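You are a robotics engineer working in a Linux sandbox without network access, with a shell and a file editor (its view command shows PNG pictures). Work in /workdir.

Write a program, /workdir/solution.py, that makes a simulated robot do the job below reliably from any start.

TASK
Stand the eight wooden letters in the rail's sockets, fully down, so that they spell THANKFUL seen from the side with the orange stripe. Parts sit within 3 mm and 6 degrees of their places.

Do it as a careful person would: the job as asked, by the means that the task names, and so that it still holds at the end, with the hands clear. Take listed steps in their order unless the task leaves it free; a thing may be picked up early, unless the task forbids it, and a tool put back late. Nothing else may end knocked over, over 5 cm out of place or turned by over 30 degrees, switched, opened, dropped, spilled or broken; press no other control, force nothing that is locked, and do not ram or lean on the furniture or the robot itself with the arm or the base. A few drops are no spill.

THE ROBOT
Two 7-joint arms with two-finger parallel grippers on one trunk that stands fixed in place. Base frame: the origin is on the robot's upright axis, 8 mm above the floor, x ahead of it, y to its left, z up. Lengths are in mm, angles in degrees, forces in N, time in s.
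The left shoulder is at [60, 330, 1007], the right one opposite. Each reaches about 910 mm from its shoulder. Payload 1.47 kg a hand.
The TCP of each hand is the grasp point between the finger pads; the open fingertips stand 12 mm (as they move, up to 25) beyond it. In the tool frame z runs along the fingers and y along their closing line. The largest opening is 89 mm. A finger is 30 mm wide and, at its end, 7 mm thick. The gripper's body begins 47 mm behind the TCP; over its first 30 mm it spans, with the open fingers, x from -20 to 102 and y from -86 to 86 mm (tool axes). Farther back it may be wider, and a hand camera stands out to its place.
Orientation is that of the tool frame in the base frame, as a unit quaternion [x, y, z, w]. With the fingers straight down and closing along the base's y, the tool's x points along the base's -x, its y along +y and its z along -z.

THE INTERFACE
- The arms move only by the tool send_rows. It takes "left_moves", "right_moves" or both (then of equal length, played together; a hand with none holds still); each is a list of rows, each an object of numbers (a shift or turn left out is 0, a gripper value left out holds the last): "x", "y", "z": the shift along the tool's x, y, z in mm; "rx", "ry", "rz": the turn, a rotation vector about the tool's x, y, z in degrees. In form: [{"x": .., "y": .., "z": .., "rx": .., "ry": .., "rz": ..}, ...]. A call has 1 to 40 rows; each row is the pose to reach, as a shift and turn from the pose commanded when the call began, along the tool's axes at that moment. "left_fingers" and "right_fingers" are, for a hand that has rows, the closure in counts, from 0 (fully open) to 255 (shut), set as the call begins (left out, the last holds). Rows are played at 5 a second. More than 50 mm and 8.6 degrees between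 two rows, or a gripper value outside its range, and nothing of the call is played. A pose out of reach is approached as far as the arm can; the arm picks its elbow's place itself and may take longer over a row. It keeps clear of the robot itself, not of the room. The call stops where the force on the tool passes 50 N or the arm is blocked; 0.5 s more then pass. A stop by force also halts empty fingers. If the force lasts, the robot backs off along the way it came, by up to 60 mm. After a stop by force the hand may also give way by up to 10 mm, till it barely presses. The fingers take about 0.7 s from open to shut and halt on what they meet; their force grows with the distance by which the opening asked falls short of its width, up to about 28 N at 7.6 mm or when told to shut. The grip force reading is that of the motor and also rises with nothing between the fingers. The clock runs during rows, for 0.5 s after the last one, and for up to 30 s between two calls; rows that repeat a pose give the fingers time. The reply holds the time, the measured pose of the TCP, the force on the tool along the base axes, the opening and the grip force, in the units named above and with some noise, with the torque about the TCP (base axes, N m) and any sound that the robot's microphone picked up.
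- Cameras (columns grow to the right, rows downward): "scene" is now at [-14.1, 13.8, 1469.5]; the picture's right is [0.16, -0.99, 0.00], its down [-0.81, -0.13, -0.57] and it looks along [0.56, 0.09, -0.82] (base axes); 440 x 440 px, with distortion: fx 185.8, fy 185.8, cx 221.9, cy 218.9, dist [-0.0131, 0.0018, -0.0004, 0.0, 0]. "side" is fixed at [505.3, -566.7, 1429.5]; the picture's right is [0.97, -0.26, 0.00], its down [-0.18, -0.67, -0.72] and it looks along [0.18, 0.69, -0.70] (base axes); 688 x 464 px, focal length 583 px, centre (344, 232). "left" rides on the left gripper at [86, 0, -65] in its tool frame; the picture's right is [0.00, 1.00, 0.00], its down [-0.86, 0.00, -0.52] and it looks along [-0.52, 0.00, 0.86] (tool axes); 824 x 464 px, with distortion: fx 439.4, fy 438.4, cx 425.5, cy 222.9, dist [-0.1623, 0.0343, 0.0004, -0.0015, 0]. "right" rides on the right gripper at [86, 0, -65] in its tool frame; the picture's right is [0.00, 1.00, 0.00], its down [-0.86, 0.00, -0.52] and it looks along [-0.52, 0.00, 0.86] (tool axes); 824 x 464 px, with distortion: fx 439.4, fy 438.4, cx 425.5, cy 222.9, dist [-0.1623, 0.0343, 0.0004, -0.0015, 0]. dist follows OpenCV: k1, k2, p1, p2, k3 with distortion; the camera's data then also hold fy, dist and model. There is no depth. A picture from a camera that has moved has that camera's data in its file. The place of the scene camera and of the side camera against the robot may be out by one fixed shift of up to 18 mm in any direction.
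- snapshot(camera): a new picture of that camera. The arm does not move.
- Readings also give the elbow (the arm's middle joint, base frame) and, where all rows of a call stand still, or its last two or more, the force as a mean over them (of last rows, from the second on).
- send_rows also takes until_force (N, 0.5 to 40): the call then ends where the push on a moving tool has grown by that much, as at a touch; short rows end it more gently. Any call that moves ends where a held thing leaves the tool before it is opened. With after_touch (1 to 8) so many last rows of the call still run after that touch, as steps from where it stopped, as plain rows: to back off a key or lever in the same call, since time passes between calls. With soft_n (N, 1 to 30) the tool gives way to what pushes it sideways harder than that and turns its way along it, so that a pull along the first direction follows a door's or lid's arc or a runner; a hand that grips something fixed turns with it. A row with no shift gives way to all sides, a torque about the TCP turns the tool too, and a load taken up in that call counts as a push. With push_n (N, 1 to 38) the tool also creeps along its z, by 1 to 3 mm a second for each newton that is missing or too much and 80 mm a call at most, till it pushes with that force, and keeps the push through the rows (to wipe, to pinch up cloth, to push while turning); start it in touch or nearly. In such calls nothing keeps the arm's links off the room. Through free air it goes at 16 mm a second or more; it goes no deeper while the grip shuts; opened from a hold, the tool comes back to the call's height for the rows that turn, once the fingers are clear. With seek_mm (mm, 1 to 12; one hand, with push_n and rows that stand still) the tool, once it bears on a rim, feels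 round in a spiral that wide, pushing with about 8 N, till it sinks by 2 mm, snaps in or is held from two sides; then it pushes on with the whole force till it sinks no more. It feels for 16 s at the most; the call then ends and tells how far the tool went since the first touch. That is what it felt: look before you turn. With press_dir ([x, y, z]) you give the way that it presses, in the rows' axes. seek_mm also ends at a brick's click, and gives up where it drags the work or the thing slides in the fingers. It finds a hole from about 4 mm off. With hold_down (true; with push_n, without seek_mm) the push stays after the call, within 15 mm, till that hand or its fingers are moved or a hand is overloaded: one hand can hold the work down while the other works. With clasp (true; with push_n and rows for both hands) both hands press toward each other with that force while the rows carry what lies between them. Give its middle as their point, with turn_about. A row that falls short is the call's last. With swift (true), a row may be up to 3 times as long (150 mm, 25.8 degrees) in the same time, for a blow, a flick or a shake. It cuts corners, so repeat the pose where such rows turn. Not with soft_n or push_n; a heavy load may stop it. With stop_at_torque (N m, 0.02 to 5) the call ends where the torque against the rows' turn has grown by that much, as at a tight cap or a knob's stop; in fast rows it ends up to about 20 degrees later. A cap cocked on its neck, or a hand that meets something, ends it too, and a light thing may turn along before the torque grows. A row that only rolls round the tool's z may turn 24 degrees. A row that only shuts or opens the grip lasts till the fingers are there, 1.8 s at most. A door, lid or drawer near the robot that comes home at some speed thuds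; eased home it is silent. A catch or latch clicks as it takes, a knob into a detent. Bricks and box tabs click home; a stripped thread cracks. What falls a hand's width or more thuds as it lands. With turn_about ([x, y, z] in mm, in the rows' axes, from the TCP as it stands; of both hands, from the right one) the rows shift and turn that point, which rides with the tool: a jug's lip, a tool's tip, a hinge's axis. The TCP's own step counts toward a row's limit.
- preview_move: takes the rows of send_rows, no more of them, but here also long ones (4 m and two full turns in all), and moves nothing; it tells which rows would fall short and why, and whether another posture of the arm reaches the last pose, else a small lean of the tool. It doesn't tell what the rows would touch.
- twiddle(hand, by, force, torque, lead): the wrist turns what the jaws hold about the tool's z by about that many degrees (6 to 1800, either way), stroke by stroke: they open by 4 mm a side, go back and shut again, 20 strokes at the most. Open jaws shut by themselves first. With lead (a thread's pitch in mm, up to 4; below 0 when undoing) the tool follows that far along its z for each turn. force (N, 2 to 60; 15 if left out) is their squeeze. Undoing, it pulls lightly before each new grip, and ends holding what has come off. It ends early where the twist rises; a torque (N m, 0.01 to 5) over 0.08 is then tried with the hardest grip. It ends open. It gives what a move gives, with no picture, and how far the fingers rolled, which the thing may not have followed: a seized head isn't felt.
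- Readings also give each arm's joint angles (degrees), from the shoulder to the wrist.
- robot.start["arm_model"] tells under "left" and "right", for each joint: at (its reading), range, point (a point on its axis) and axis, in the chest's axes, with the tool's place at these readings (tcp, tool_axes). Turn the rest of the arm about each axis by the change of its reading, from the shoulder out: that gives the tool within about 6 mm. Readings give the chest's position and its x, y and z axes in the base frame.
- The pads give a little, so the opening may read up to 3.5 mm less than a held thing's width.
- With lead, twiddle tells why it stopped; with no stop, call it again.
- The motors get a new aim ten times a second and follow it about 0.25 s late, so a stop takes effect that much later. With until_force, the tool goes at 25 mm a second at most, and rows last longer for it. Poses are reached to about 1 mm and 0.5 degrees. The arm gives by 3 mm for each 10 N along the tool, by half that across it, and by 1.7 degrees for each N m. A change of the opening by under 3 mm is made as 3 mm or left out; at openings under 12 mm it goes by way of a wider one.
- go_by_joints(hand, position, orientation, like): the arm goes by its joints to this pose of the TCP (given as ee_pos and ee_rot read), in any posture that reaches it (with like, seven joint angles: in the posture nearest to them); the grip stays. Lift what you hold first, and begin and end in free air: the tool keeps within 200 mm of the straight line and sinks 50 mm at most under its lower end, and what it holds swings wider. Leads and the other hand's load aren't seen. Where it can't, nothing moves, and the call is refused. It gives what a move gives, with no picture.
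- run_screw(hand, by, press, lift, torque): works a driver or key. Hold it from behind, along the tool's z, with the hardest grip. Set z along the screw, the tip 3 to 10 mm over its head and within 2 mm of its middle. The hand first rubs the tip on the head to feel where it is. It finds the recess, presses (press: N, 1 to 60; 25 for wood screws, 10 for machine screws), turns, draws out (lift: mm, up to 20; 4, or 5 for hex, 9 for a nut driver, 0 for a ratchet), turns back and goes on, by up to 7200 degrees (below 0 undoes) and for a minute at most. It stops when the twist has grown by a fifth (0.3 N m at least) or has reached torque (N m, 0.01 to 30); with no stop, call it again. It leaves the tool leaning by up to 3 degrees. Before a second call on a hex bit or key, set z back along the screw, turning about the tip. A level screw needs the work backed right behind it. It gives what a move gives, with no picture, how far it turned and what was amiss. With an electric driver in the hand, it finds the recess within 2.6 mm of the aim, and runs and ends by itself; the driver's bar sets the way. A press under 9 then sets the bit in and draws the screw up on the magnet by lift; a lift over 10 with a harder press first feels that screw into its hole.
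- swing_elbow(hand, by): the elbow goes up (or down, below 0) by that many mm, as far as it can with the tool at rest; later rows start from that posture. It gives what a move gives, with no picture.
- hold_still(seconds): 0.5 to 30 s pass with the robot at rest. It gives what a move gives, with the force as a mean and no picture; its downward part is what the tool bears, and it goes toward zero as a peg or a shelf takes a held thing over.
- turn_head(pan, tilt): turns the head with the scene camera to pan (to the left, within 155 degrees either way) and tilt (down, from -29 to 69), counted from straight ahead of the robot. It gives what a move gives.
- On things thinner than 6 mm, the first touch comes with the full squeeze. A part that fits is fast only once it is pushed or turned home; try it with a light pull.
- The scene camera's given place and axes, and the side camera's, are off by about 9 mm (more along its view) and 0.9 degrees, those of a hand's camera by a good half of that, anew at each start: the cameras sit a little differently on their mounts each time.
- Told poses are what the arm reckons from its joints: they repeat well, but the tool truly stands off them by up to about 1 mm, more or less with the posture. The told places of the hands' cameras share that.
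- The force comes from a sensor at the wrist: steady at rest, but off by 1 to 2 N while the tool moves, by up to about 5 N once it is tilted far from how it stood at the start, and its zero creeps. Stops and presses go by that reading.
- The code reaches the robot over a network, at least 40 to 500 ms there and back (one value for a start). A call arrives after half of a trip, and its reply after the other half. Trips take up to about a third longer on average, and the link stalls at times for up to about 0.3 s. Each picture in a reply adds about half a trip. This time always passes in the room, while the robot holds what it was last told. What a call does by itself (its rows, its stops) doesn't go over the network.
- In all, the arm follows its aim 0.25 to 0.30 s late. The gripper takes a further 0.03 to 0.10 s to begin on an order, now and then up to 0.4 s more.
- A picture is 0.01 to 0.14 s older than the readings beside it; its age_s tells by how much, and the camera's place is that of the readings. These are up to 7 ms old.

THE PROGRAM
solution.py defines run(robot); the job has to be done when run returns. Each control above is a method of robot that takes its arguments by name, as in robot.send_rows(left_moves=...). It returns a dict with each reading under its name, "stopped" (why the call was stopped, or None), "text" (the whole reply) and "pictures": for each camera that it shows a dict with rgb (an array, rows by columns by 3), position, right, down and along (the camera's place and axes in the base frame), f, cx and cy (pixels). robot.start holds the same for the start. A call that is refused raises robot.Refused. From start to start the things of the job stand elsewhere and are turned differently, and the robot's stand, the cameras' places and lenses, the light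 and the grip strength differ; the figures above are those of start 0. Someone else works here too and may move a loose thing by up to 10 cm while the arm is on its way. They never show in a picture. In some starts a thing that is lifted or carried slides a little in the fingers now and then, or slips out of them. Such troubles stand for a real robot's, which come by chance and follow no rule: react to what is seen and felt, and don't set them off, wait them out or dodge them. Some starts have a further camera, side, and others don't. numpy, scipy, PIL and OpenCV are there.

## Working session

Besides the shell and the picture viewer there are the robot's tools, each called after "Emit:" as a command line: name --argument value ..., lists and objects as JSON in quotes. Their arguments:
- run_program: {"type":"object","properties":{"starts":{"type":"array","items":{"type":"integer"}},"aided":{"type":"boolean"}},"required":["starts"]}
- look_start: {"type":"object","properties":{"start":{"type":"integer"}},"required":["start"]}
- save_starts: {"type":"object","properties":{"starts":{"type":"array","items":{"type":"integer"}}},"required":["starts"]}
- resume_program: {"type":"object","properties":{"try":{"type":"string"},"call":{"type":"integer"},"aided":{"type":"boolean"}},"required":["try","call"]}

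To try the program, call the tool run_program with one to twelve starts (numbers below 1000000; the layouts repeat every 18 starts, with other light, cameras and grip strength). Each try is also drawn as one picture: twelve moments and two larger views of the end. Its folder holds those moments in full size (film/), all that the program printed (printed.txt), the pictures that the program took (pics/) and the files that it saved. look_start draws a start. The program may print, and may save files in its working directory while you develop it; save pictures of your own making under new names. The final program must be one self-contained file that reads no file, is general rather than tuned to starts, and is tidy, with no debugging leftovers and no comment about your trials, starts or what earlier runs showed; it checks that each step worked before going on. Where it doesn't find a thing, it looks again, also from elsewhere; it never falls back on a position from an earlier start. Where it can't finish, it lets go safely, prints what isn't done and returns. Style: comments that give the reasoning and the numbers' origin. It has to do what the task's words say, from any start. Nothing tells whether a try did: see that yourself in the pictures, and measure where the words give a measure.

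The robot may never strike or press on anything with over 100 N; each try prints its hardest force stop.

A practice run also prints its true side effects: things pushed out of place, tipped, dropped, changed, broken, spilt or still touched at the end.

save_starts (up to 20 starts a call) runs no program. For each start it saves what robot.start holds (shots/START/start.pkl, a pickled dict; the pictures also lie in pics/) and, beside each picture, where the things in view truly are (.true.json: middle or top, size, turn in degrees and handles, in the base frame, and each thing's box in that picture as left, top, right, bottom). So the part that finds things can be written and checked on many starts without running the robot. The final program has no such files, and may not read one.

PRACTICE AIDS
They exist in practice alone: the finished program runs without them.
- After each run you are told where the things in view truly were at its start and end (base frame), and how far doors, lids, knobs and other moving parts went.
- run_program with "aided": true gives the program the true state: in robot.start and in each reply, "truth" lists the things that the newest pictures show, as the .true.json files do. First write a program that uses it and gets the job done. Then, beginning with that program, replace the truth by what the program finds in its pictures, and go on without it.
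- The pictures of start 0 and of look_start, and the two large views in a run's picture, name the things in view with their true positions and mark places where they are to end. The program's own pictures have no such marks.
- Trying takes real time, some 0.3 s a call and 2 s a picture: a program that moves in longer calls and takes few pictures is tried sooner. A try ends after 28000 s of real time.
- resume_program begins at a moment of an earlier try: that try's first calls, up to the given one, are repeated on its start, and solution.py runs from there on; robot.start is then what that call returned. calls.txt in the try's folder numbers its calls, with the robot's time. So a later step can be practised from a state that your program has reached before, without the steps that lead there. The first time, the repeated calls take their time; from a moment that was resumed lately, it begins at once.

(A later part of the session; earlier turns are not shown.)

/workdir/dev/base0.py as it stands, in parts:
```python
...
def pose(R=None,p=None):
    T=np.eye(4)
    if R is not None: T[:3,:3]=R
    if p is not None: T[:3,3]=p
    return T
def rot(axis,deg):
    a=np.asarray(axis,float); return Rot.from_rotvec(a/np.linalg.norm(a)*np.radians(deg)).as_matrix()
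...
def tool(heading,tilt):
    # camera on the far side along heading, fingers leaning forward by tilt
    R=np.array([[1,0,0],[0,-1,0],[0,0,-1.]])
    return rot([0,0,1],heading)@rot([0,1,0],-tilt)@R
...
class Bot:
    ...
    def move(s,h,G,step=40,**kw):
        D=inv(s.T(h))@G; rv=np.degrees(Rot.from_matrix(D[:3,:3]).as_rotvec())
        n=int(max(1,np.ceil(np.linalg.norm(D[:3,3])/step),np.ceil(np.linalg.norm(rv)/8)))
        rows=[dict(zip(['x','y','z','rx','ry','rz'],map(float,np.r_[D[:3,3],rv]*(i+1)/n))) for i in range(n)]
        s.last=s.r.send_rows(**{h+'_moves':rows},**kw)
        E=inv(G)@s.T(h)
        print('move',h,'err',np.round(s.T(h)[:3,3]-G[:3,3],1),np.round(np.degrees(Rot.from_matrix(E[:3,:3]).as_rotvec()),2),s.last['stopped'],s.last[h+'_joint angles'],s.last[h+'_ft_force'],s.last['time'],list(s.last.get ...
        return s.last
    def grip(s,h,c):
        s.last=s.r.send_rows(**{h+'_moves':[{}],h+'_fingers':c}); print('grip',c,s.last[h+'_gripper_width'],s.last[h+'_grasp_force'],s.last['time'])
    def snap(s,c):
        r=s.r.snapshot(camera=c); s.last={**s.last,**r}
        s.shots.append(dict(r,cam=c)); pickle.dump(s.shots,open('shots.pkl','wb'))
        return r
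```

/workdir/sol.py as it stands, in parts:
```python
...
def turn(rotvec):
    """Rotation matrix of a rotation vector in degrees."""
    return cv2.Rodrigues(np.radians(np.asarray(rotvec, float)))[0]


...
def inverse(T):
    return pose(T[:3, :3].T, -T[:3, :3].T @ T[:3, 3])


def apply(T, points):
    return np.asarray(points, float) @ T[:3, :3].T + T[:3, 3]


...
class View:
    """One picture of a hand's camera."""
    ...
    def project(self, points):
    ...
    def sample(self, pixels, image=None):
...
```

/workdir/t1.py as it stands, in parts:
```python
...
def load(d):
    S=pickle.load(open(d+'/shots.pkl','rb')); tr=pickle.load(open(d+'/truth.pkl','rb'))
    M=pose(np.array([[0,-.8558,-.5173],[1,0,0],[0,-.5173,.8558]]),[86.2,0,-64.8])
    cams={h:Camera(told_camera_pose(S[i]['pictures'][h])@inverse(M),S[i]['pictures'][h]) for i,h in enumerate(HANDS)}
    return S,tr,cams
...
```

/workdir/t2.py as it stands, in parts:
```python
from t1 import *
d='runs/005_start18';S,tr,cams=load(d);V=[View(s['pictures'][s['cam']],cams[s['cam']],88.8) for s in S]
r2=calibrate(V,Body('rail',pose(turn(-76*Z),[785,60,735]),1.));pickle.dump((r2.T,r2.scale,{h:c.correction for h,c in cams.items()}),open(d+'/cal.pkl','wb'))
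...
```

```bash
cd /workdir && cat t1.py t3.py && cat dev/base0.py && cat solution.py | tail -90
```

```text
import pickle,glob,time,sys
from sol import *
np.set_printoptions(precision=2,suppress=True,linewidth=200)
def load(d):
    S=pickle.load(open(d+'/shots.pkl','rb')); tr=pickle.load(open(d+'/truth.pkl','rb'))
    M=pose(np.array([[0,-.8558,-.5173],[1,0,0],[0,-.5173,.8558]]),[86.2,0,-64.8])
    cams={h:Camera(told_camera_pose(S[i]['pictures'][h])@inverse(M),S[i]['pictures'][h]) for i,h in enumerate(HANDS)}
    return S,tr,cams
if __name__=='__main__':
  for d in sorted(glob.glob('runs/005_*')):
    S,tr,cams=load(d)
    V=[View(s['pictures'][s['cam']],cams[s['cam']],88.8) for s in S]
    t=time.time()
    r=spot_rail(V[:2],763,(500,-500),(900,400),[a+b for a in(-90,90) for b in range(-30,31,3)],(.93,1,1.07))
    t1=time.time()
    r2=calibrate(V,r)
    T=tr[0]
    print(d[9:],r.T[:2,3]-T['centre'][:2],'|',r2.T[:3,3]-[*T['centre'][:2],T['foot_top_z'][0]],round(heading_of(r2.T[:3,0])-T['yaw'],1),round(r2.scale*400-T['size'][0],1),np.array([edge_score(r2,[v]) for v in V]).round(1),round(t1-t,1),round(time.time()-t1,1))
    pickle.dump((r2.T,r2.scale,{h:c.correction for h,c in cams.items()}),open(d+'/cal.pkl','wb'))
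def true_bodies(tr,z,k):
    out={}
    for ch,t in zip(WORD,[t for t in tr if t['name']=='wooden letter']):
        R=turn(t['yaw']*Z)@turn(-t['tilt']*X); c=np.array([*t['centre'][:2],z+(9 if t['tilt'] else 32)*k])
        out[ch]=Body(ch,pose(R,c-R@MIDDLE*k),k)
    return out
def calibrated(d):
    S,tr,cams=load(d); T,k,cor=pickle.load(open(d+'/cal.pkl','rb'))
    for h in cams: cams[h].correction=cor[h]
    return [View(s['pictures'][s['cam']],cams[s['cam']],88.8) for s in S],Body('rail',T,k),tr
def draw(v,bodies,z=1,box=None):
    im=np.clip(v.rgb*(0.75+.25*v.clear[...,None]),0,255).astype(np.uint8)
    im=cv2.resize(im,None,fx=z,fy=z,interpolation=cv2.INTER_CUBIC)
    for b in bodies:
        px=v.edge_pixels(b,v.visible_edges(b,[o for o in bodies if o is not b]))[0]
        for u in px: cv2.circle(im,tuple(np.int32(np.round((u+.5)*z-.5))),1 if z>1 else 0,(255,0,255),-1)
    if box: im=im[box[1]*z:box[3]*z,box[0]*z:box[2]*z]
    return im
from t1 import *
for d in sorted(glob.glob('runs/005_*'))[int(sys.argv[1])::2]:
    V,rail,tr=calibrated(d);B=true_bodies(tr,rail.T[2,3],rail.scale);t=time.time()
    desk=Desk(rail)
    for v in V: v.palette=Palette(v,desk.front)
    desk.carve(V,rail)
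    cv2.imwrite(f'v/m_{d[14:]}.png',np.rot90(np.uint8(np.dstack([desk.bare*200,desk.search_area.repeat(3,0).repeat(3,1)[:541,:321]*90,np.minimum(desk.clutter*3,255)]))))
    out=[];found=[rail]
    for n in 'KNUATHFL':
        best=(0,None)
        for i,p in enumerate(paint_spots(n,V,desk,found)):
            r=letter_at(n,p,V,rail,found)
            if r[0]>best[0]: best=r
            if r[0]>.65: break
            out.append(f'({r[0]:.1f}@%.0f,%.0f,%.0f)'%tuple(apply(inverse(desk.T),p)) if i<1 or r[0]>.45 else '.')
        b=best[1];found.append(b);e=apart(b.T,B[n].T,MIDDLE);a=min(e[1],180-e[1]) if n in SYMMETRIC else e[1]
        fl=letter_score(fit(b.at(b.T@pose(turn(180*Z))),V,ON_TABLE),best_views(V,p,found[:-1],4),found[:-1])
        out.append(f"{n}{best[0]:.2f}"+(f" ERR{e[0]:.0f},{a:.0f}" if e[0]>2.5 or a>2 else ''))
    print(d[9:],*out,round(time.time()-t))
import numpy as np, pickle, time
from scipy.spatial.transform import Rotation as Rot

def pose(R=None,p=None):
    T=np.eye(4)
    if R is not None: T[:3,:3]=R
    if p is not None: T[:3,3]=p
    return T
def rot(axis,deg):
    a=np.asarray(axis,float); return Rot.from_rotvec(a/np.linalg.norm(a)*np.radians(deg)).as_matrix()
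def inv(T):
    return pose(T[:3,:3].T,-T[:3,:3].T@T[:3,3])
def tool(heading,tilt):
    # camera on the far side along heading, fingers leaning forward by tilt
    R=np.array([[1,0,0],[0,-1,0],[0,0,-1.]])
    return rot([0,0,1],heading)@rot([0,1,0],-tilt)@R
class Arm:
    def __init__(s,start,hand):
        m=start['arm_model'][hand]; s.hand=hand
        C=np.array(start['chest axes']).T; c=np.array(start['chest position'])
        s.at=np.array(m['at']); s.rng=np.array(m['range'])
        s.pt=np.array(m['point'])@C.T+c; s.ax=np.array(m['axis'])@C.T
        s.ax/=np.linalg.norm(s.ax,axis=1)[:,None]
        s.T0=pose(C@np.array(m['tool_axes']).T,C@np.array(m['tcp'])+c)
    def fk(s,q):
        T=np.eye(4);P=[];A=[]
        Rs=Rot.from_rotvec(s.ax*np.radians(q-s.at)[:,None]).as_matrix()
        for i in range(7):
            P.append(T[:3,:3]@s.pt[i]+T[:3,3]);A.append(T[:3,:3]@s.ax[i])
            T=T@pose(Rs[i],s.pt[i]-Rs[i]@s.pt[i])
        return T@s.T0,np.array(P),np.array(A)
    def ik(s,G,q,n=80):
        q=np.array(q,float)
        for k in range(n):
            T,P,A=s.fk(q)
            e=np.r_[G[:3,3]-T[:3,3],300*Rot.from_matrix(G[:3,:3]@T[:3,:3].T).as_rotvec()]
            if np.linalg.norm(e)<.3: break
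            J=np.r_[np.cross(A,T[:3,3]-P).T,300*A.T]
            d=np.degrees(J.T@np.linalg.solve(J@J.T+200*np.eye(6),e))
            q=np.clip(q+d*min(1,15/np.abs(d).max()),s.rng[:,0]+2,s.rng[:,1]-2)
        return q,np.linalg.norm(e)
class Bot:
    def __init__(s,robot):
        s.r=robot;s.last=robot.start;s.n=0;s.shots=[]
    def T(s,h): return pose(Rot.from_quat(s.last[h+'_ee_rot']).as_matrix(),s.last[h+'_ee_pos'])
    def move(s,h,G,step=40,**kw):
        D=inv(s.T(h))@G; rv=np.degrees(Rot.from_matrix(D[:3,:3]).as_rotvec())
        n=int(max(1,np.ceil(np.linalg.norm(D[:3,3])/step),np.ceil(np.linalg.norm(rv)/8)))
        rows=[dict(zip(['x','y','z','rx','ry','rz'],map(float,np.r_[D[:3,3],rv]*(i+1)/n))) for i in range(n)]
        s.last=s.r.send_rows(**{h+'_moves':rows},**kw)
        E=inv(G)@s.T(h)
        print('move',h,'err',np.round(s.T(h)[:3,3]-G[:3,3],1),np.round(np.degrees(Rot.from_matrix(E[:3,:3]).as_rotvec()),2),s.last['stopped'],s.last[h+'_joint angles'],s.last[h+'_ft_force'],s.last['time'],list(s.last.get('pictures',{})))
        return s.last
    def grip(s,h,c):
        s.last=s.r.send_rows(**{h+'_moves':[{}],h+'_fingers':c}); print('grip',c,s.last[h+'_gripper_width'],s.last[h+'_grasp_force'],s.last['time'])
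    def snap(s,c):
        r=s.r.snapshot(camera=c); s.last={**s.last,**r}
        s.shots.append(dict(r,cam=c)); pickle.dump(s.shots,open('shots.pkl','wb'))
        return r
import numpy as np, pickle, time
from scipy.spatial.transform import Rotation as Rot

def pose(R=None,p=None):
    T=np.eye(4)
    if R is not None: T[:3,:3]=R
    if p is not None: T[:3,3]=p
    return T
def rot(axis,deg):
    a=np.asarray(axis,float); return Rot.from_rotvec(a/np.linalg.norm(a)*np.radians(deg)).as_matrix()
def inv(T):
    return pose(T[:3,:3].T,-T[:3,:3].T@T[:3,3])
def tool(heading,tilt):
    # camera on the far side along heading, fingers leaning forward by tilt
    R=np.array([[1,0,0],[0,-1,0],[0,0,-1.]])
    return rot([0,0,1],heading)@rot([0,1,0],-tilt)@R
class Arm:
    def __init__(s,start,hand):
        m=start['arm_model'][hand]; s.hand=hand
        C=np.array(start['chest axes']).T; c=np.array(start['chest position'])
        s.at=np.array(m['at']); s.rng=np.array(m['range'])
        s.pt=np.array(m['point'])@C.T+c; s.ax=np.array(m['axis'])@C.T
        s.ax/=np.linalg.norm(s.ax,axis=1)[:,None]
        s.T0=pose(C@np.array(m['tool_axes']).T,C@np.array(m['tcp'])+c)
    def fk(s,q):
        T=np.eye(4);P=[];A=[]
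        Rs=Rot.from_rotvec(s.ax*np.radians(q-s.at)[:,None]).as_matrix()
        for i in range(7):
            P.append(T[:3,:3]@s.pt[i]+T[:3,3]);A.append(T[:3,:3]@s.ax[i])
            T=T@pose(Rs[i],s.pt[i]-Rs[i]@s.pt[i])
        return T@s.T0,np.array(P),np.array(A)
    def ik(s,G,q,n=80):
        q=np.array(q,float)
        for k in range(n):
            T,P,A=s.fk(q)
            e=np.r_[G[:3,3]-T[:3,3],300*Rot.from_matrix(G[:3,:3]@T[:3,:3].T).as_rotvec()]
            if np.linalg.norm(e)<.3: break
            J=np.r_[np.cross(A,T[:3,3]-P).T,300*A.T]
            d=np.degrees(J.T@np.linalg.solve(J@J.T+200*np.eye(6),e))
            q=np.clip(q+d*min(1,15/np.abs(d).max()),s.rng[:,0]+2,s.rng[:,1]-2)
        return q,np.linalg.norm(e)
class Bot:
    def __init__(s,robot):
        s.r=robot;s.last=robot.start;s.n=0;s.shots=[]
    def T(s,h): return pose(Rot.from_quat(s.last[h+'_ee_rot']).as_matrix(),s.last[h+'_ee_pos'])
    def move(s,h,G,step=40,**kw):
        D=inv(s.T(h))@G; rv=np.degrees(Rot.from_matrix(D[:3,:3]).as_rotvec())
        n=int(max(1,np.ceil(np.linalg.norm(D[:3,3])/step),np.ceil(np.linalg.norm(rv)/8)))
        rows=[dict(zip(['x','y','z','rx','ry','rz'],map(float,np.r_[D[:3,3],rv]*(i+1)/n))) for i in range(n)]
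        s.last=s.r.send_rows(**{h+'_moves':rows},**kw)
        E=inv(G)@s.T(h)
        print('move',h,'err',np.round(s.T(h)[:3,3]-G[:3,3],1),np.round(np.degrees(Rot.from_matrix(E[:3,:3]).as_rotvec()),2),s.last['stopped'],s.last[h+'_joint angles'],s.last[h+'_ft_force'],s.last['time'],list(s.last.get('pictures',{})))
        return s.last
    def grip(s,h,c):
        s.last=s.r.send_rows(**{h+'_moves':[{}],h+'_fingers':c}); print('grip',c,s.last[h+'_gripper_width'],s.last[h+'_grasp_force'],s.last['time'])
    def snap(s,c):
        r=s.r.snapshot(camera=c); s.last={**s.last,**r}
        s.shots.append(dict(r,cam=c)); pickle.dump(s.shots,open('shots.pkl','wb'))
        return r
def reach(h,T):
    d=T[:3,3]-247*T[:3,2]-[60,330 if h=='left' else -330,1007]; a=d@T[:3,2]; r=np.linalg.norm(d-a*T[:3,2])
    return np.hypot(a,r-76)
def view(h,tg,hd,tilt,dist):
    while True:
        R=tool(hd,tilt); T=pose(R,tg-R@(np.array([86,0,-65])+dist*np.array([-.517,0,.856])))
        if reach(h,T)<625 or tilt>70: return T
        tilt+=3
def run(robot):
    b=Bot(robot); tr=robot.start['truth']
    pickle.dump(tr,open('truth.pkl','wb'))
    def home(h,G):
        b.last=robot.go_by_joints(hand=h,position=list(G[:3,3]),orientation=list(Rot.from_matrix(G[:3,:3]).as_quat()),like=[10,-10,0,130,0,30,0])
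        print(b.last[h+'_joint angles'],b.last['time'])
    home('left',pose(tool(0,40),[480,280,1060]));home('right',pose(tool(0,40),[480,-280,1060]))
    b.snap('left');b.snap('right')
    r=tr[0]; hd=(r['yaw']+180)%180-90; F=pose(rot([0,0,1],hd),[*r['centre'][:2],735])
    b.move('right',pose(tool(0,20),[400,-450,1030]))
    for h,sg in(('left',1),('right',-1)):
        for u,v,a,t,d in((230,60,0,33,300),(150,50,45,25,260),(30,60,-55,42,270),(130,70,-10,62,300)):
            b.move(h,view(h,(F@[-v,sg*u,0,1])[:3],hd+sg*a,t,d));b.snap(h)
        b.move(h,pose(tool(0,20),[400,sg*450,1030]))
    if abs(r['centre'][0]-782)<1:
        h='left';b.move(h,pose(tool(0,25),[700,50,900]));T0=b.T(h);acc=np.zeros(3)
        for d in [(0,0,0),(0,0,0),(.5,0,0),(.5,0,0),(.5,0,0),(-.5,0,0),(-.5,0,0),(0,.5,0),(0,.5,0),(0,.5,0),(0,-.5,0),(0,-.5,0),(0,-.5,0),(0,0,-10),(0,0,-10),(0,0,0),(0,0,-5),(0,0,10),(0,20,0),(0,0,-5),(0,-20,0),(0,0,-5),(20,0,0),(-20,0,0)]:
            acc+=d; v=T0[:3,:3].T@d
            b.last=robot.send_rows(left_moves=[dict(x=v[0],y=v[1],z=v[2])]);print(d,(b.T(h)[:3,3]-T0[:3,3]-acc).round(2),b.last['left_ee_rot'],b.last['time'])
```

```bash
cd /workdir && ls runs runs/004_start4 && python3 -c "
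import pickle,numpy as np
np.set_printoptions(precision=3,suppress=True)
s=pickle.load(open('shots/0/start.pkl','rb'))
print(s.keys())
for h in ('left','right'):
    m=s['arm_model'][h]
    for k,v in m.items(): print(h,k,v)
"
```

```text
runs:
002_start0
004_start4
005_start1
005_start10
005_start11
005_start18
005_start2
005_start22
005_start3
005_start5
005_start6
005_start7
005_start8
005_start9

runs/004_start4:
calls.txt
film
film.png
pics
printed.txt
shots.pkl
solution.py
dict_keys(['stopped', 'text', 'time', 'left_ee_pos', 'left_ee_rot', 'left_ft_force', 'left_ft_torque', 'left_gripper_width', 'left_grasp_force', 'left_joint angles', 'left_elbow', 'right_ee_pos', 'right_ee_rot', 'right_ft_force', 'right_ft_torque', 'right_gripper_width', 'right_grasp_force', 'right_joint angles', 'right_elbow', 'chest position', 'chest axes', 'head pan, tilt', 'pictures', 'arm_model'])
left at [68.59, -37.32, -38.73, 123.39, -22.2, 87.53, -142.9]
left range [[-175.0, 175.0], [-116.0, 118.0], [-175.0, 175.0], [-3.0, 181.0], [-175.0, 175.0], [-95.0, 178.0], [-175.0, 175.0]]
left point [[60.0, 330.0, 0.0], [60.0, 330.0, 0.0], [-4.9, 495.4, 233.0], [37.6, 477.0, 257.8], [330.9, 292.4, 314.8], [330.9, 292.4, 314.8], [391.4, 246.5, 217.9]]
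left axis [[0.0, 0.0, -1.0], [0.931, 0.3651, 0.0], [0.2213, -0.5644, -0.7953], [0.5446, 0.748, -0.3793], [-0.7973, 0.6021, 0.0427], [0.6026, 0.798, -0.0019], [0.0009, 0.0017, 1.0]]
left slides [False, False, False, False, False, False, False]
left tcp [391.3, 246.2, 68.1]
left tool_axes [[-1.0, -0.0007, 0.0009], [-0.0007, 1.0, -0.0017], [-0.0009, -0.0017, -1.0]]
right at [53.95, -9.49, -24.02, 112.68, -4.01, 76.09, -148.83]
right range [[-175.0, 175.0], [-116.0, 118.0], [-175.0, 175.0], [-3.0, 181.0], [-175.0, 175.0], [-95.0, 178.0], [-175.0, 175.0]]
right point [[60.0, -330.0, 0.0], [60.0, -330.0, 0.0], [31.6, -369.1, 289.0], [76.7, -343.4, 296.9], [379.8, -166.2, 289.3], [379.8, -166.2, 289.3], [444.8, -127.0, 192.2]]
right axis [[0.0, 0.0, 1.0], [-0.8085, 0.5885, 0.0], [-0.097, -0.1333, 0.9863], [-0.5022, 0.8622, 0.0671], [0.8303, 0.5024, -0.2414], [-0.5179, 0.8555, -0.0008], [-0.0005, -0.0012, -1.0]]
right slides [False, False, False, False, False, False, False]
right tcp [444.7, -127.2, 42.4]
right tool_axes [[-1.0, -0.0003, 0.0005], [-0.0003, 1.0, -0.0012], [-0.0005, -0.0012, -1.0]]
```

View /workdir/start0/pics/000_side.png

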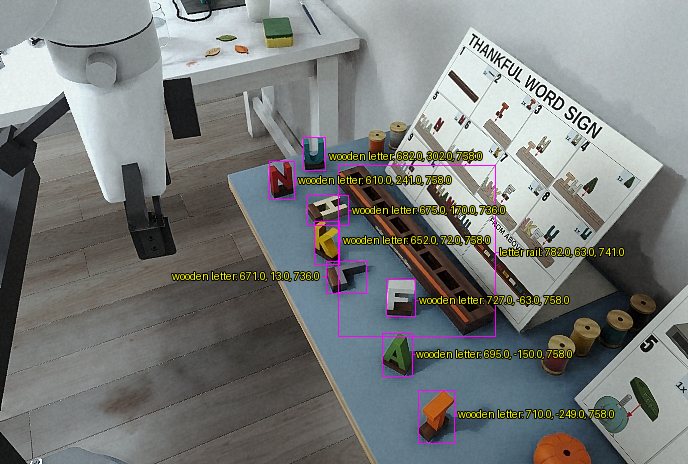

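View /workdir/runs/004_start4/film.png

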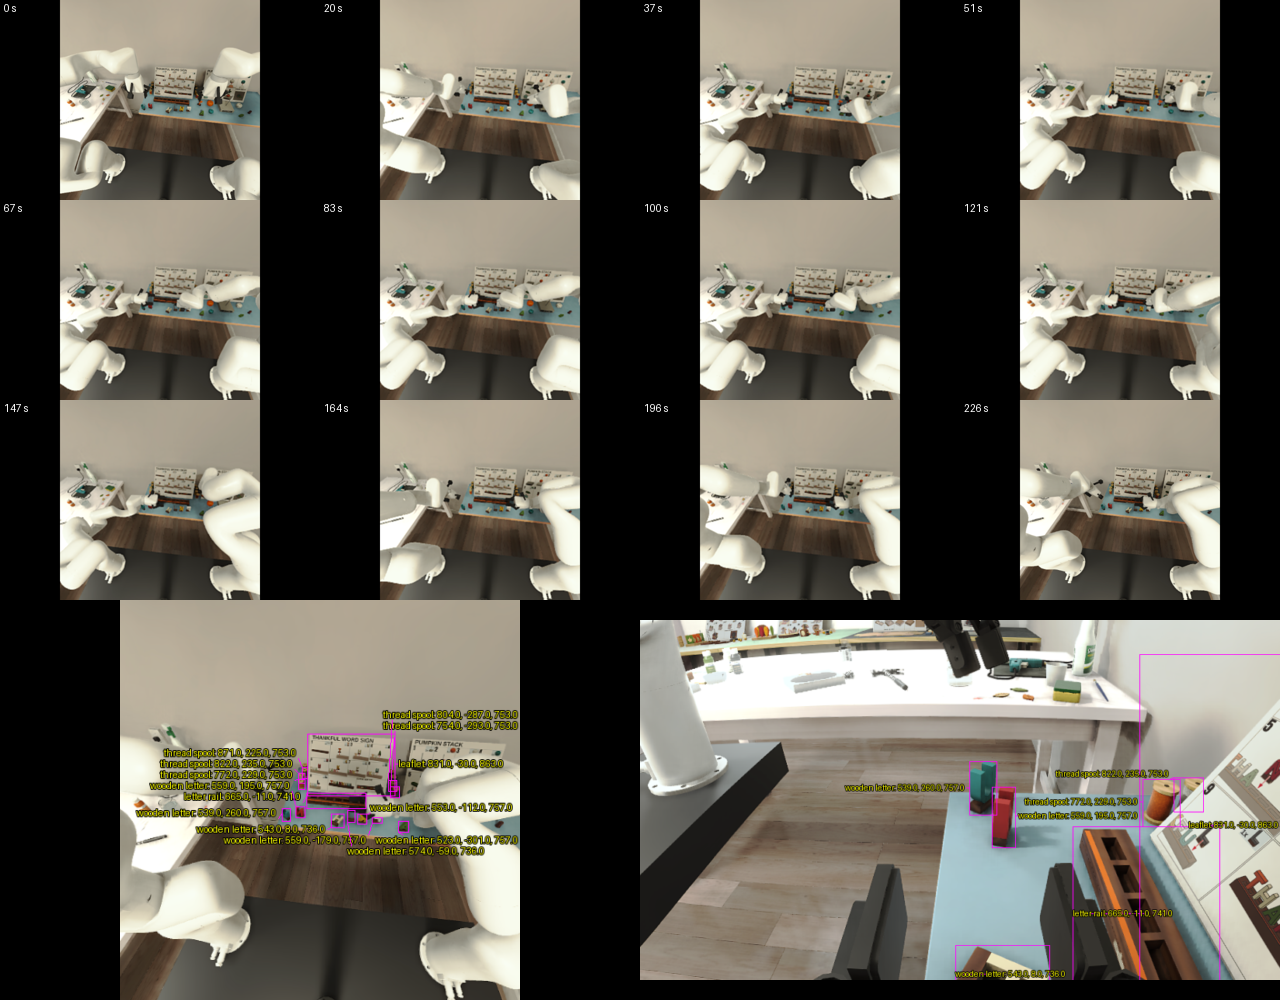

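```bash
cd /workdir && cat tr.py; ls runs/004_start4/pics | head -20; python3 - <<'E'
import json,numpy as np,glob
for s in range(18):
    tr=None
    for f in glob.glob(f'shots/{s}/pics/*scene*.true.json'): tr=json.load(open(f))
    things=tr if isinstance(tr,list) else tr.get('things',tr)
    r=things[0]
    print(s,'rail',r['centre'],r['yaw'],'|',' '.join(f"{c}({t['centre'][0]:.0f},{t['centre'][1]:.0f},{t['yaw']:.0f})" for c,t in zip('THANKFUL',[t for t in things if t['name']=='wooden letter'])))
E
```

```text
import json,glob,pickle
def truth(s):
    out=[]
    for c in ['side','scene','right','left']:
        try: t=json.load(open(f'shots/{s}/pics/000_{c}.true.json'))['things']
        except FileNotFoundError: continue
        if len(t)>len(out): out=t
    return out
if __name__=='__main__':
  for s in range(18):
    st=pickle.load(open(f'shots/{s}/start.pkl','rb'))
    print('start',s,list(st['pictures']),st['left_ee_pos'],st['right_ee_pos'],st['chest position'])
    for i,t in enumerate(truth(s)):
        print('   ',' THANKFUL????????'[i],t['name'],t['centre'],t['size'],t['yaw'],t['tilt'],t['foot_top_z'])
000_left.json
000_left.png
000_right.json
000_right.png
000_scene.json
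000_scene.png
000_side.json
000_side.png
009_right.json
009_right.png
011_right.json
011_right.png
014_right.json
014_right.png
018_left.json
018_left.png
020_left.json
020_left.png
027_right.json
027_right.png
0 rail [782.0, 63.0, 741.0] -76.0 | T(710,-249,-153) H(675,170,-76) A(695,-150,132) N(610,241,10) K(652,72,-55) F(727,-63,-18) U(682,302,175) L(671,13,-88)
1 rail [694.0, -117.0, 755.0] -96.0 | T(617,-128,-54) H(613,-17,-89) A(558,-275,-27) N(631,110,75) K(573,116,-66) F(637,-466,166) U(604,52,96) L(591,-217,-111)
2 rail [664.0, -309.0, 751.0] -103.0 | T(487,-274,89) H(563,-100,-97) A(480,-436,10) N(629,18,72) K(622,-190,-141) F(531,-488,60) U(524,-360,-31) L(573,-270,-75)
3 rail [721.0, -63.0, 758.0] -97.0 | T(597,-201,43) H(608,66,-83) A(677,-349,-126) N(602,152,95) K(631,-31,-23) F(564,-298,-160) U(576,228,100) L(602,-119,-97)
4 rail [665.0, -11.0, 741.0] -93.0 | T(647,-300,61) H(543,8,-118) A(522,-300,89) N(559,193,74) K(552,-113,83) F(557,-180,91) U(538,260,-126) L(574,-59,-92)
5 rail [737.0, -136.0, 746.0] 84.0 | T(569,-213,-154) H(661,-2,-118) A(602,-274,117) N(683,72,-128) K(592,140,18) F(594,-364,-69) U(716,168,-125) L(646,-150,-105)
6 rail [747.0, 73.0, 747.0] -78.0 | T(579,-38,58) H(595,168,-52) A(678,-12,67) N(565,234,-17) K(570,30,134) F(688,-217,71) U(593,364,-174) L(638,82,-112)
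7 rail [726.0, -43.0, 759.0] -86.0 | T(636,-217,125) H(603,37,-83) A(655,-369,-8) N(616,132,-109) K(568,184,9) F(602,-345,-113) U(639,-21,-115) L(621,-99,-125)
8 rail [720.0, -78.0, 750.0] -100.0 | T(529,-291,-165) H(610,20,-107) A(615,-271,-167) N(614,130,-71) K(640,-55,2) F(492,-351,-74) U(675,179,117) L(581,-200,-116)
9 rail [677.0, -247.0, 739.0] 79.0 | T(487,-251,103) H(551,-89,-99) A(552,-420,72) N(597,-26,-107) K(624,-131,158) F(550,-334,-84) U(681,63,-170) L(596,-177,-95)
10 rail [681.0, -37.0, 743.0] -83.0 | T(676,-276,69) H(570,120,-68) A(600,-126,-40) N(512,222,-162) K(587,-199,151) F(761,-268,21) U(617,251,157) L(577,-68,-82)
11 rail [767.0, -86.0, 749.0] -97.0 | T(623,-318,-51) H(658,-3,-92) A(693,-291,-90) N(680,66,136) K(655,-59,-95) F(647,-203,-135) U(595,19,99) L(643,-138,-92)
12 rail [776.0, 147.0, 743.0] -77.0 | T(655,-53,36) H(603,204,-75) A(734,-123,108) N(686,416,140) K(710,29,-112) F(684,-155,42) U(622,284,-69) L(710,102,-73)
13 rail [674.0, -129.0, 756.0] -101.0 | T(558,-366,-175) H(565,-33,-87) A(572,-447,172) N(611,-126,80) K(590,121,-131) F(475,-350,-127) U(493,-224,92) L(572,-180,-102)
14 rail [647.0, -300.0, 741.0] -104.0 | T(506,-464,-133) H(595,-167,-92) A(531,-243,-43) N(516,-162,-110) K(669,-48,2) F(539,-389,28) U(569,-63,-13) L(531,-325,-100)
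15 rail [729.0, -116.0, 745.0] -90.0 | T(741,-405,163) H(635,7,-71) A(608,-227,162) N(641,106,89) K(587,-60,99) F(643,-62,99) U(736,166,157) L(638,-134,-75)
16 rail [652.0, -278.0, 752.0] -105.0 | T(450,-354,5) H(563,-187,-110) A(507,-376,17) N(600,25,4) K(504,-124,-114) F(524,-532,-14) U(638,-26,79) L(527,-270,-101)
17 rail [662.0, -121.0, 740.0] -103.0 | T(532,-279,13) H(587,1,-100) A(542,-213,-106) N(577,59,80) K(683,92,174) F(521,-6,65) U(569,-80,32) L(565,-143,-106)
```

```bash
cd /workdir && cp solution.py dev/collect.py && cat dev/base0.py > solution.py && cat >> solution.py <<'E'
def cam_at(eye,hd,tilt=31.1):
    R=tool(hd,tilt); return pose(R,np.array(eye,float)-R@np.array([86,0,-65]))
def run(robot):
    b=Bot(robot)
    def home(h,G,like=[10,-10,0,130,0,30,0]):
        b.last=robot.go_by_joints(hand=h,position=list(G[:3,3]),orientation=list(Rot.from_matrix(G[:3,:3]).as_quat()),like=like)
    home('left',pose(tool(0,30),[480,300,1100]));home('right',pose(tool(0,30),[480,-280,1060]))
    side=pose(tool(60,90)@rot([0,0,1],90),[560,60,900]); front=pose(tool(60,90),[560,60,900])
    b.grip('right',146)
    b.move('right',side)
    b.move('left',cam_at([500,-45,1260],-30));b.snap('left')
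    b.move('left',cam_at([560,60,1110],-30));b.snap('left')
    b.move('left',cam_at([500,-45,1290],-30))
    b.move('right',front);b.snap('left')
    b.move('left',cam_at([570,77,1060],-75));b.snap('left')
    b.grip('right',60);b.snap('left')
E
```

```text
(no output)
```

Emit:
run_program --starts '[18]' --aided true

```text
start 18: the program ran to its end; ended at 29 s after 15 calls; force stops 0; side effects: none; picture: runs/006_start18/film.png
truly, at the start (base frame, mm): letter rail middle [782.0, 63.0, 741.0], turned -76.0 degrees; wooden letter middle [710.0, -249.0, 758.0], turned -153.0 degrees; wooden letter middle [675.0, 170.0, 736.0], turned -76.0 degrees; wooden letter middle [695.0, -150.0, 758.0], turned 132.0 degrees; wooden letter middle [610.0, 241.0, 758.0], turned 10.0 degrees; wooden letter middle [652.0, 72.0, 758.0], turned -55.0 degrees; wooden letter middle [727.0, -63.0, 758.0], turned -18.0 degrees; wooden letter middle [682.0, 302.0, 758.0], turned 175.0 degrees; wooden letter middle [671.0, 13.0, 736.0], turned -88.0 degrees; small wooden pumpkin middle [734.0, -342.0, 742.0], turned -115.0 degrees
truly, at the end (base frame, mm): letter rail middle [782.0, 63.0, 741.0], turned -76.0 degrees; wooden letter middle [710.0, -249.0, 758.0], turned -153.0 degrees; wooden letter middle [675.0, 170.0, 736.0], turned -76.0 degrees; wooden letter middle [695.0, -150.0, 758.0], turned 132.0 degrees; wooden letter middle [610.0, 241.0, 758.0], turned 10.0 degrees; wooden letter middle [652.0, 72.0, 758.0], turned -55.0 degrees; wooden letter middle [727.0, -63.0, 758.0], turned -18.0 degrees; wooden letter middle [682.0, 302.0, 758.0], turned 175.0 degrees; wooden letter middle [671.0, 13.0, 736.0], turned -88.0 degrees;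 thread spool middle [807.0, 310.0, 750.0], turned 10.0 degrees; leaflet middle [934.0, 71.0, 855.0], turned -80.0 degrees; thread spool middle [854.0, 327.0, 750.0], turned 10.0 degrees
grip 146 38.1 0.1 9.4
move right err [-0.1  1.   0.4] [-0.21 -0.1  -0.14] None [60.7, 31.9, -34.0, 127.4, 151.2, 75.7, -63.1] [-1.0, 0.0, 0.3] 12.9 []
move left err [-0.4 -0.1  0.1] [ 0.18 -0.29  0.11] None [21.2, -11.0, 20.2, 108.2, -3.4, 52.0, 13.5] [-0.2, -0.1, -0.3] 15.5 []
move left err [ 0.7 -1.  -1.2] [-0.16  0.04 -0.1 ] None [18.7, -8.7, 9.3, 131.9, 5.6, 25.7, -6.0] [-0.2, 0.0, 0.3] 17.8 []
move left err [-0.7  0.9  0.1] [-0.22 -0.04  0.03] None [21.1, -10.7, 20.0, 103.1, -2.6, 56.4, 12.4] [-0.2, 0.3, 0.4] 20.3 []
move right err [ 0.2 -0.6  0.3] [ 0.09  0.   -0.  ] None [77.6, 41.1, -51.2, 128.6, 157.9, 81.9, -143.2] [-0.6, 0.0, 0.3] 23.5 []
move left err [ 0.7  0.2 -0. ] [ 0.22  0.03 -0.03] None [19.6, 5.1, -4.7, 118.8, 38.8, 46.2, -85.0] [-0.1, 0.0, 0.0] 26.6 []
grip 60 68.0 0.0 28.5
```

```bash
cd /workdir && cat > t4.py <<'E'
from t1 import *
import re
S=pickle.load(open('runs/006_start18/shots.pkl','rb'))
_,_,cams=load('runs/005_start18'); cams['left'].correction=pickle.load(open('runs/005_start18/cal.pkl','rb'))[2]['left']
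V=[View(s['pictures']['left'],cams['left'],88.8) for s in S]
def tool(h,t): return turn(h*Z)@turn(-t*Y)@np.diag([1,-1,-1.])
side=pose(tool(60,90)@turn(90*Z),[559.9,61,900.4]); front=pose(tool(60,90),[560.2,59.4,900.3])
def rect(v,T,ax,lo,hi,z0,z1,k,off=0,grid=20):
    a=np.arange(lo,hi,1/k);z=np.arange(z0,z1,1/k);P=np.zeros((len(a),len(z),3));P[...,ax]=a[:,None];P[...,2]=z;P[...,1-ax]=off
    im=np.uint8(255*(np.clip(v.sample(v.project(apply(T,P))),0,255)/255)**.6).copy()
    for g in range(-400,400,grid):
        if lo<g<hi: y=int((g-lo)*k); im[y,::4]=(255,0,0); cv2.putText(im,str(g),(2,y-2),0,.4,(255,255,0))
        if z0<g<z1: x=int((g-z0)*k); im[::4,x]=(255,0,0); cv2.putText(im,str(g),(x+2,12),0,.35,(255,255,0))
    print(apply(inverse(T),v.eye))
    return im[...,::-1]
cv2.imwrite('v/a.png',np.vstack([rect(V[0],side,0,-110,130,-330,50,2.4),rect(V[2],front,1,-110,110,-330,50,2.4)]))
cv2.imwrite('v/b.png',np.hstack([rect(V[1],side,0,-50,50,-70,35,5,0,10),rect(V[3],front,1,-50,50,-70,35,5,10,10)]))
E
python3 t4.py
```

```text
[   4.35 -360.07 -119.  ]
[ 391.06    1.86 -116.29]
[   4.71 -208.96    2.58]
[159.98   4.74  21.25]
```

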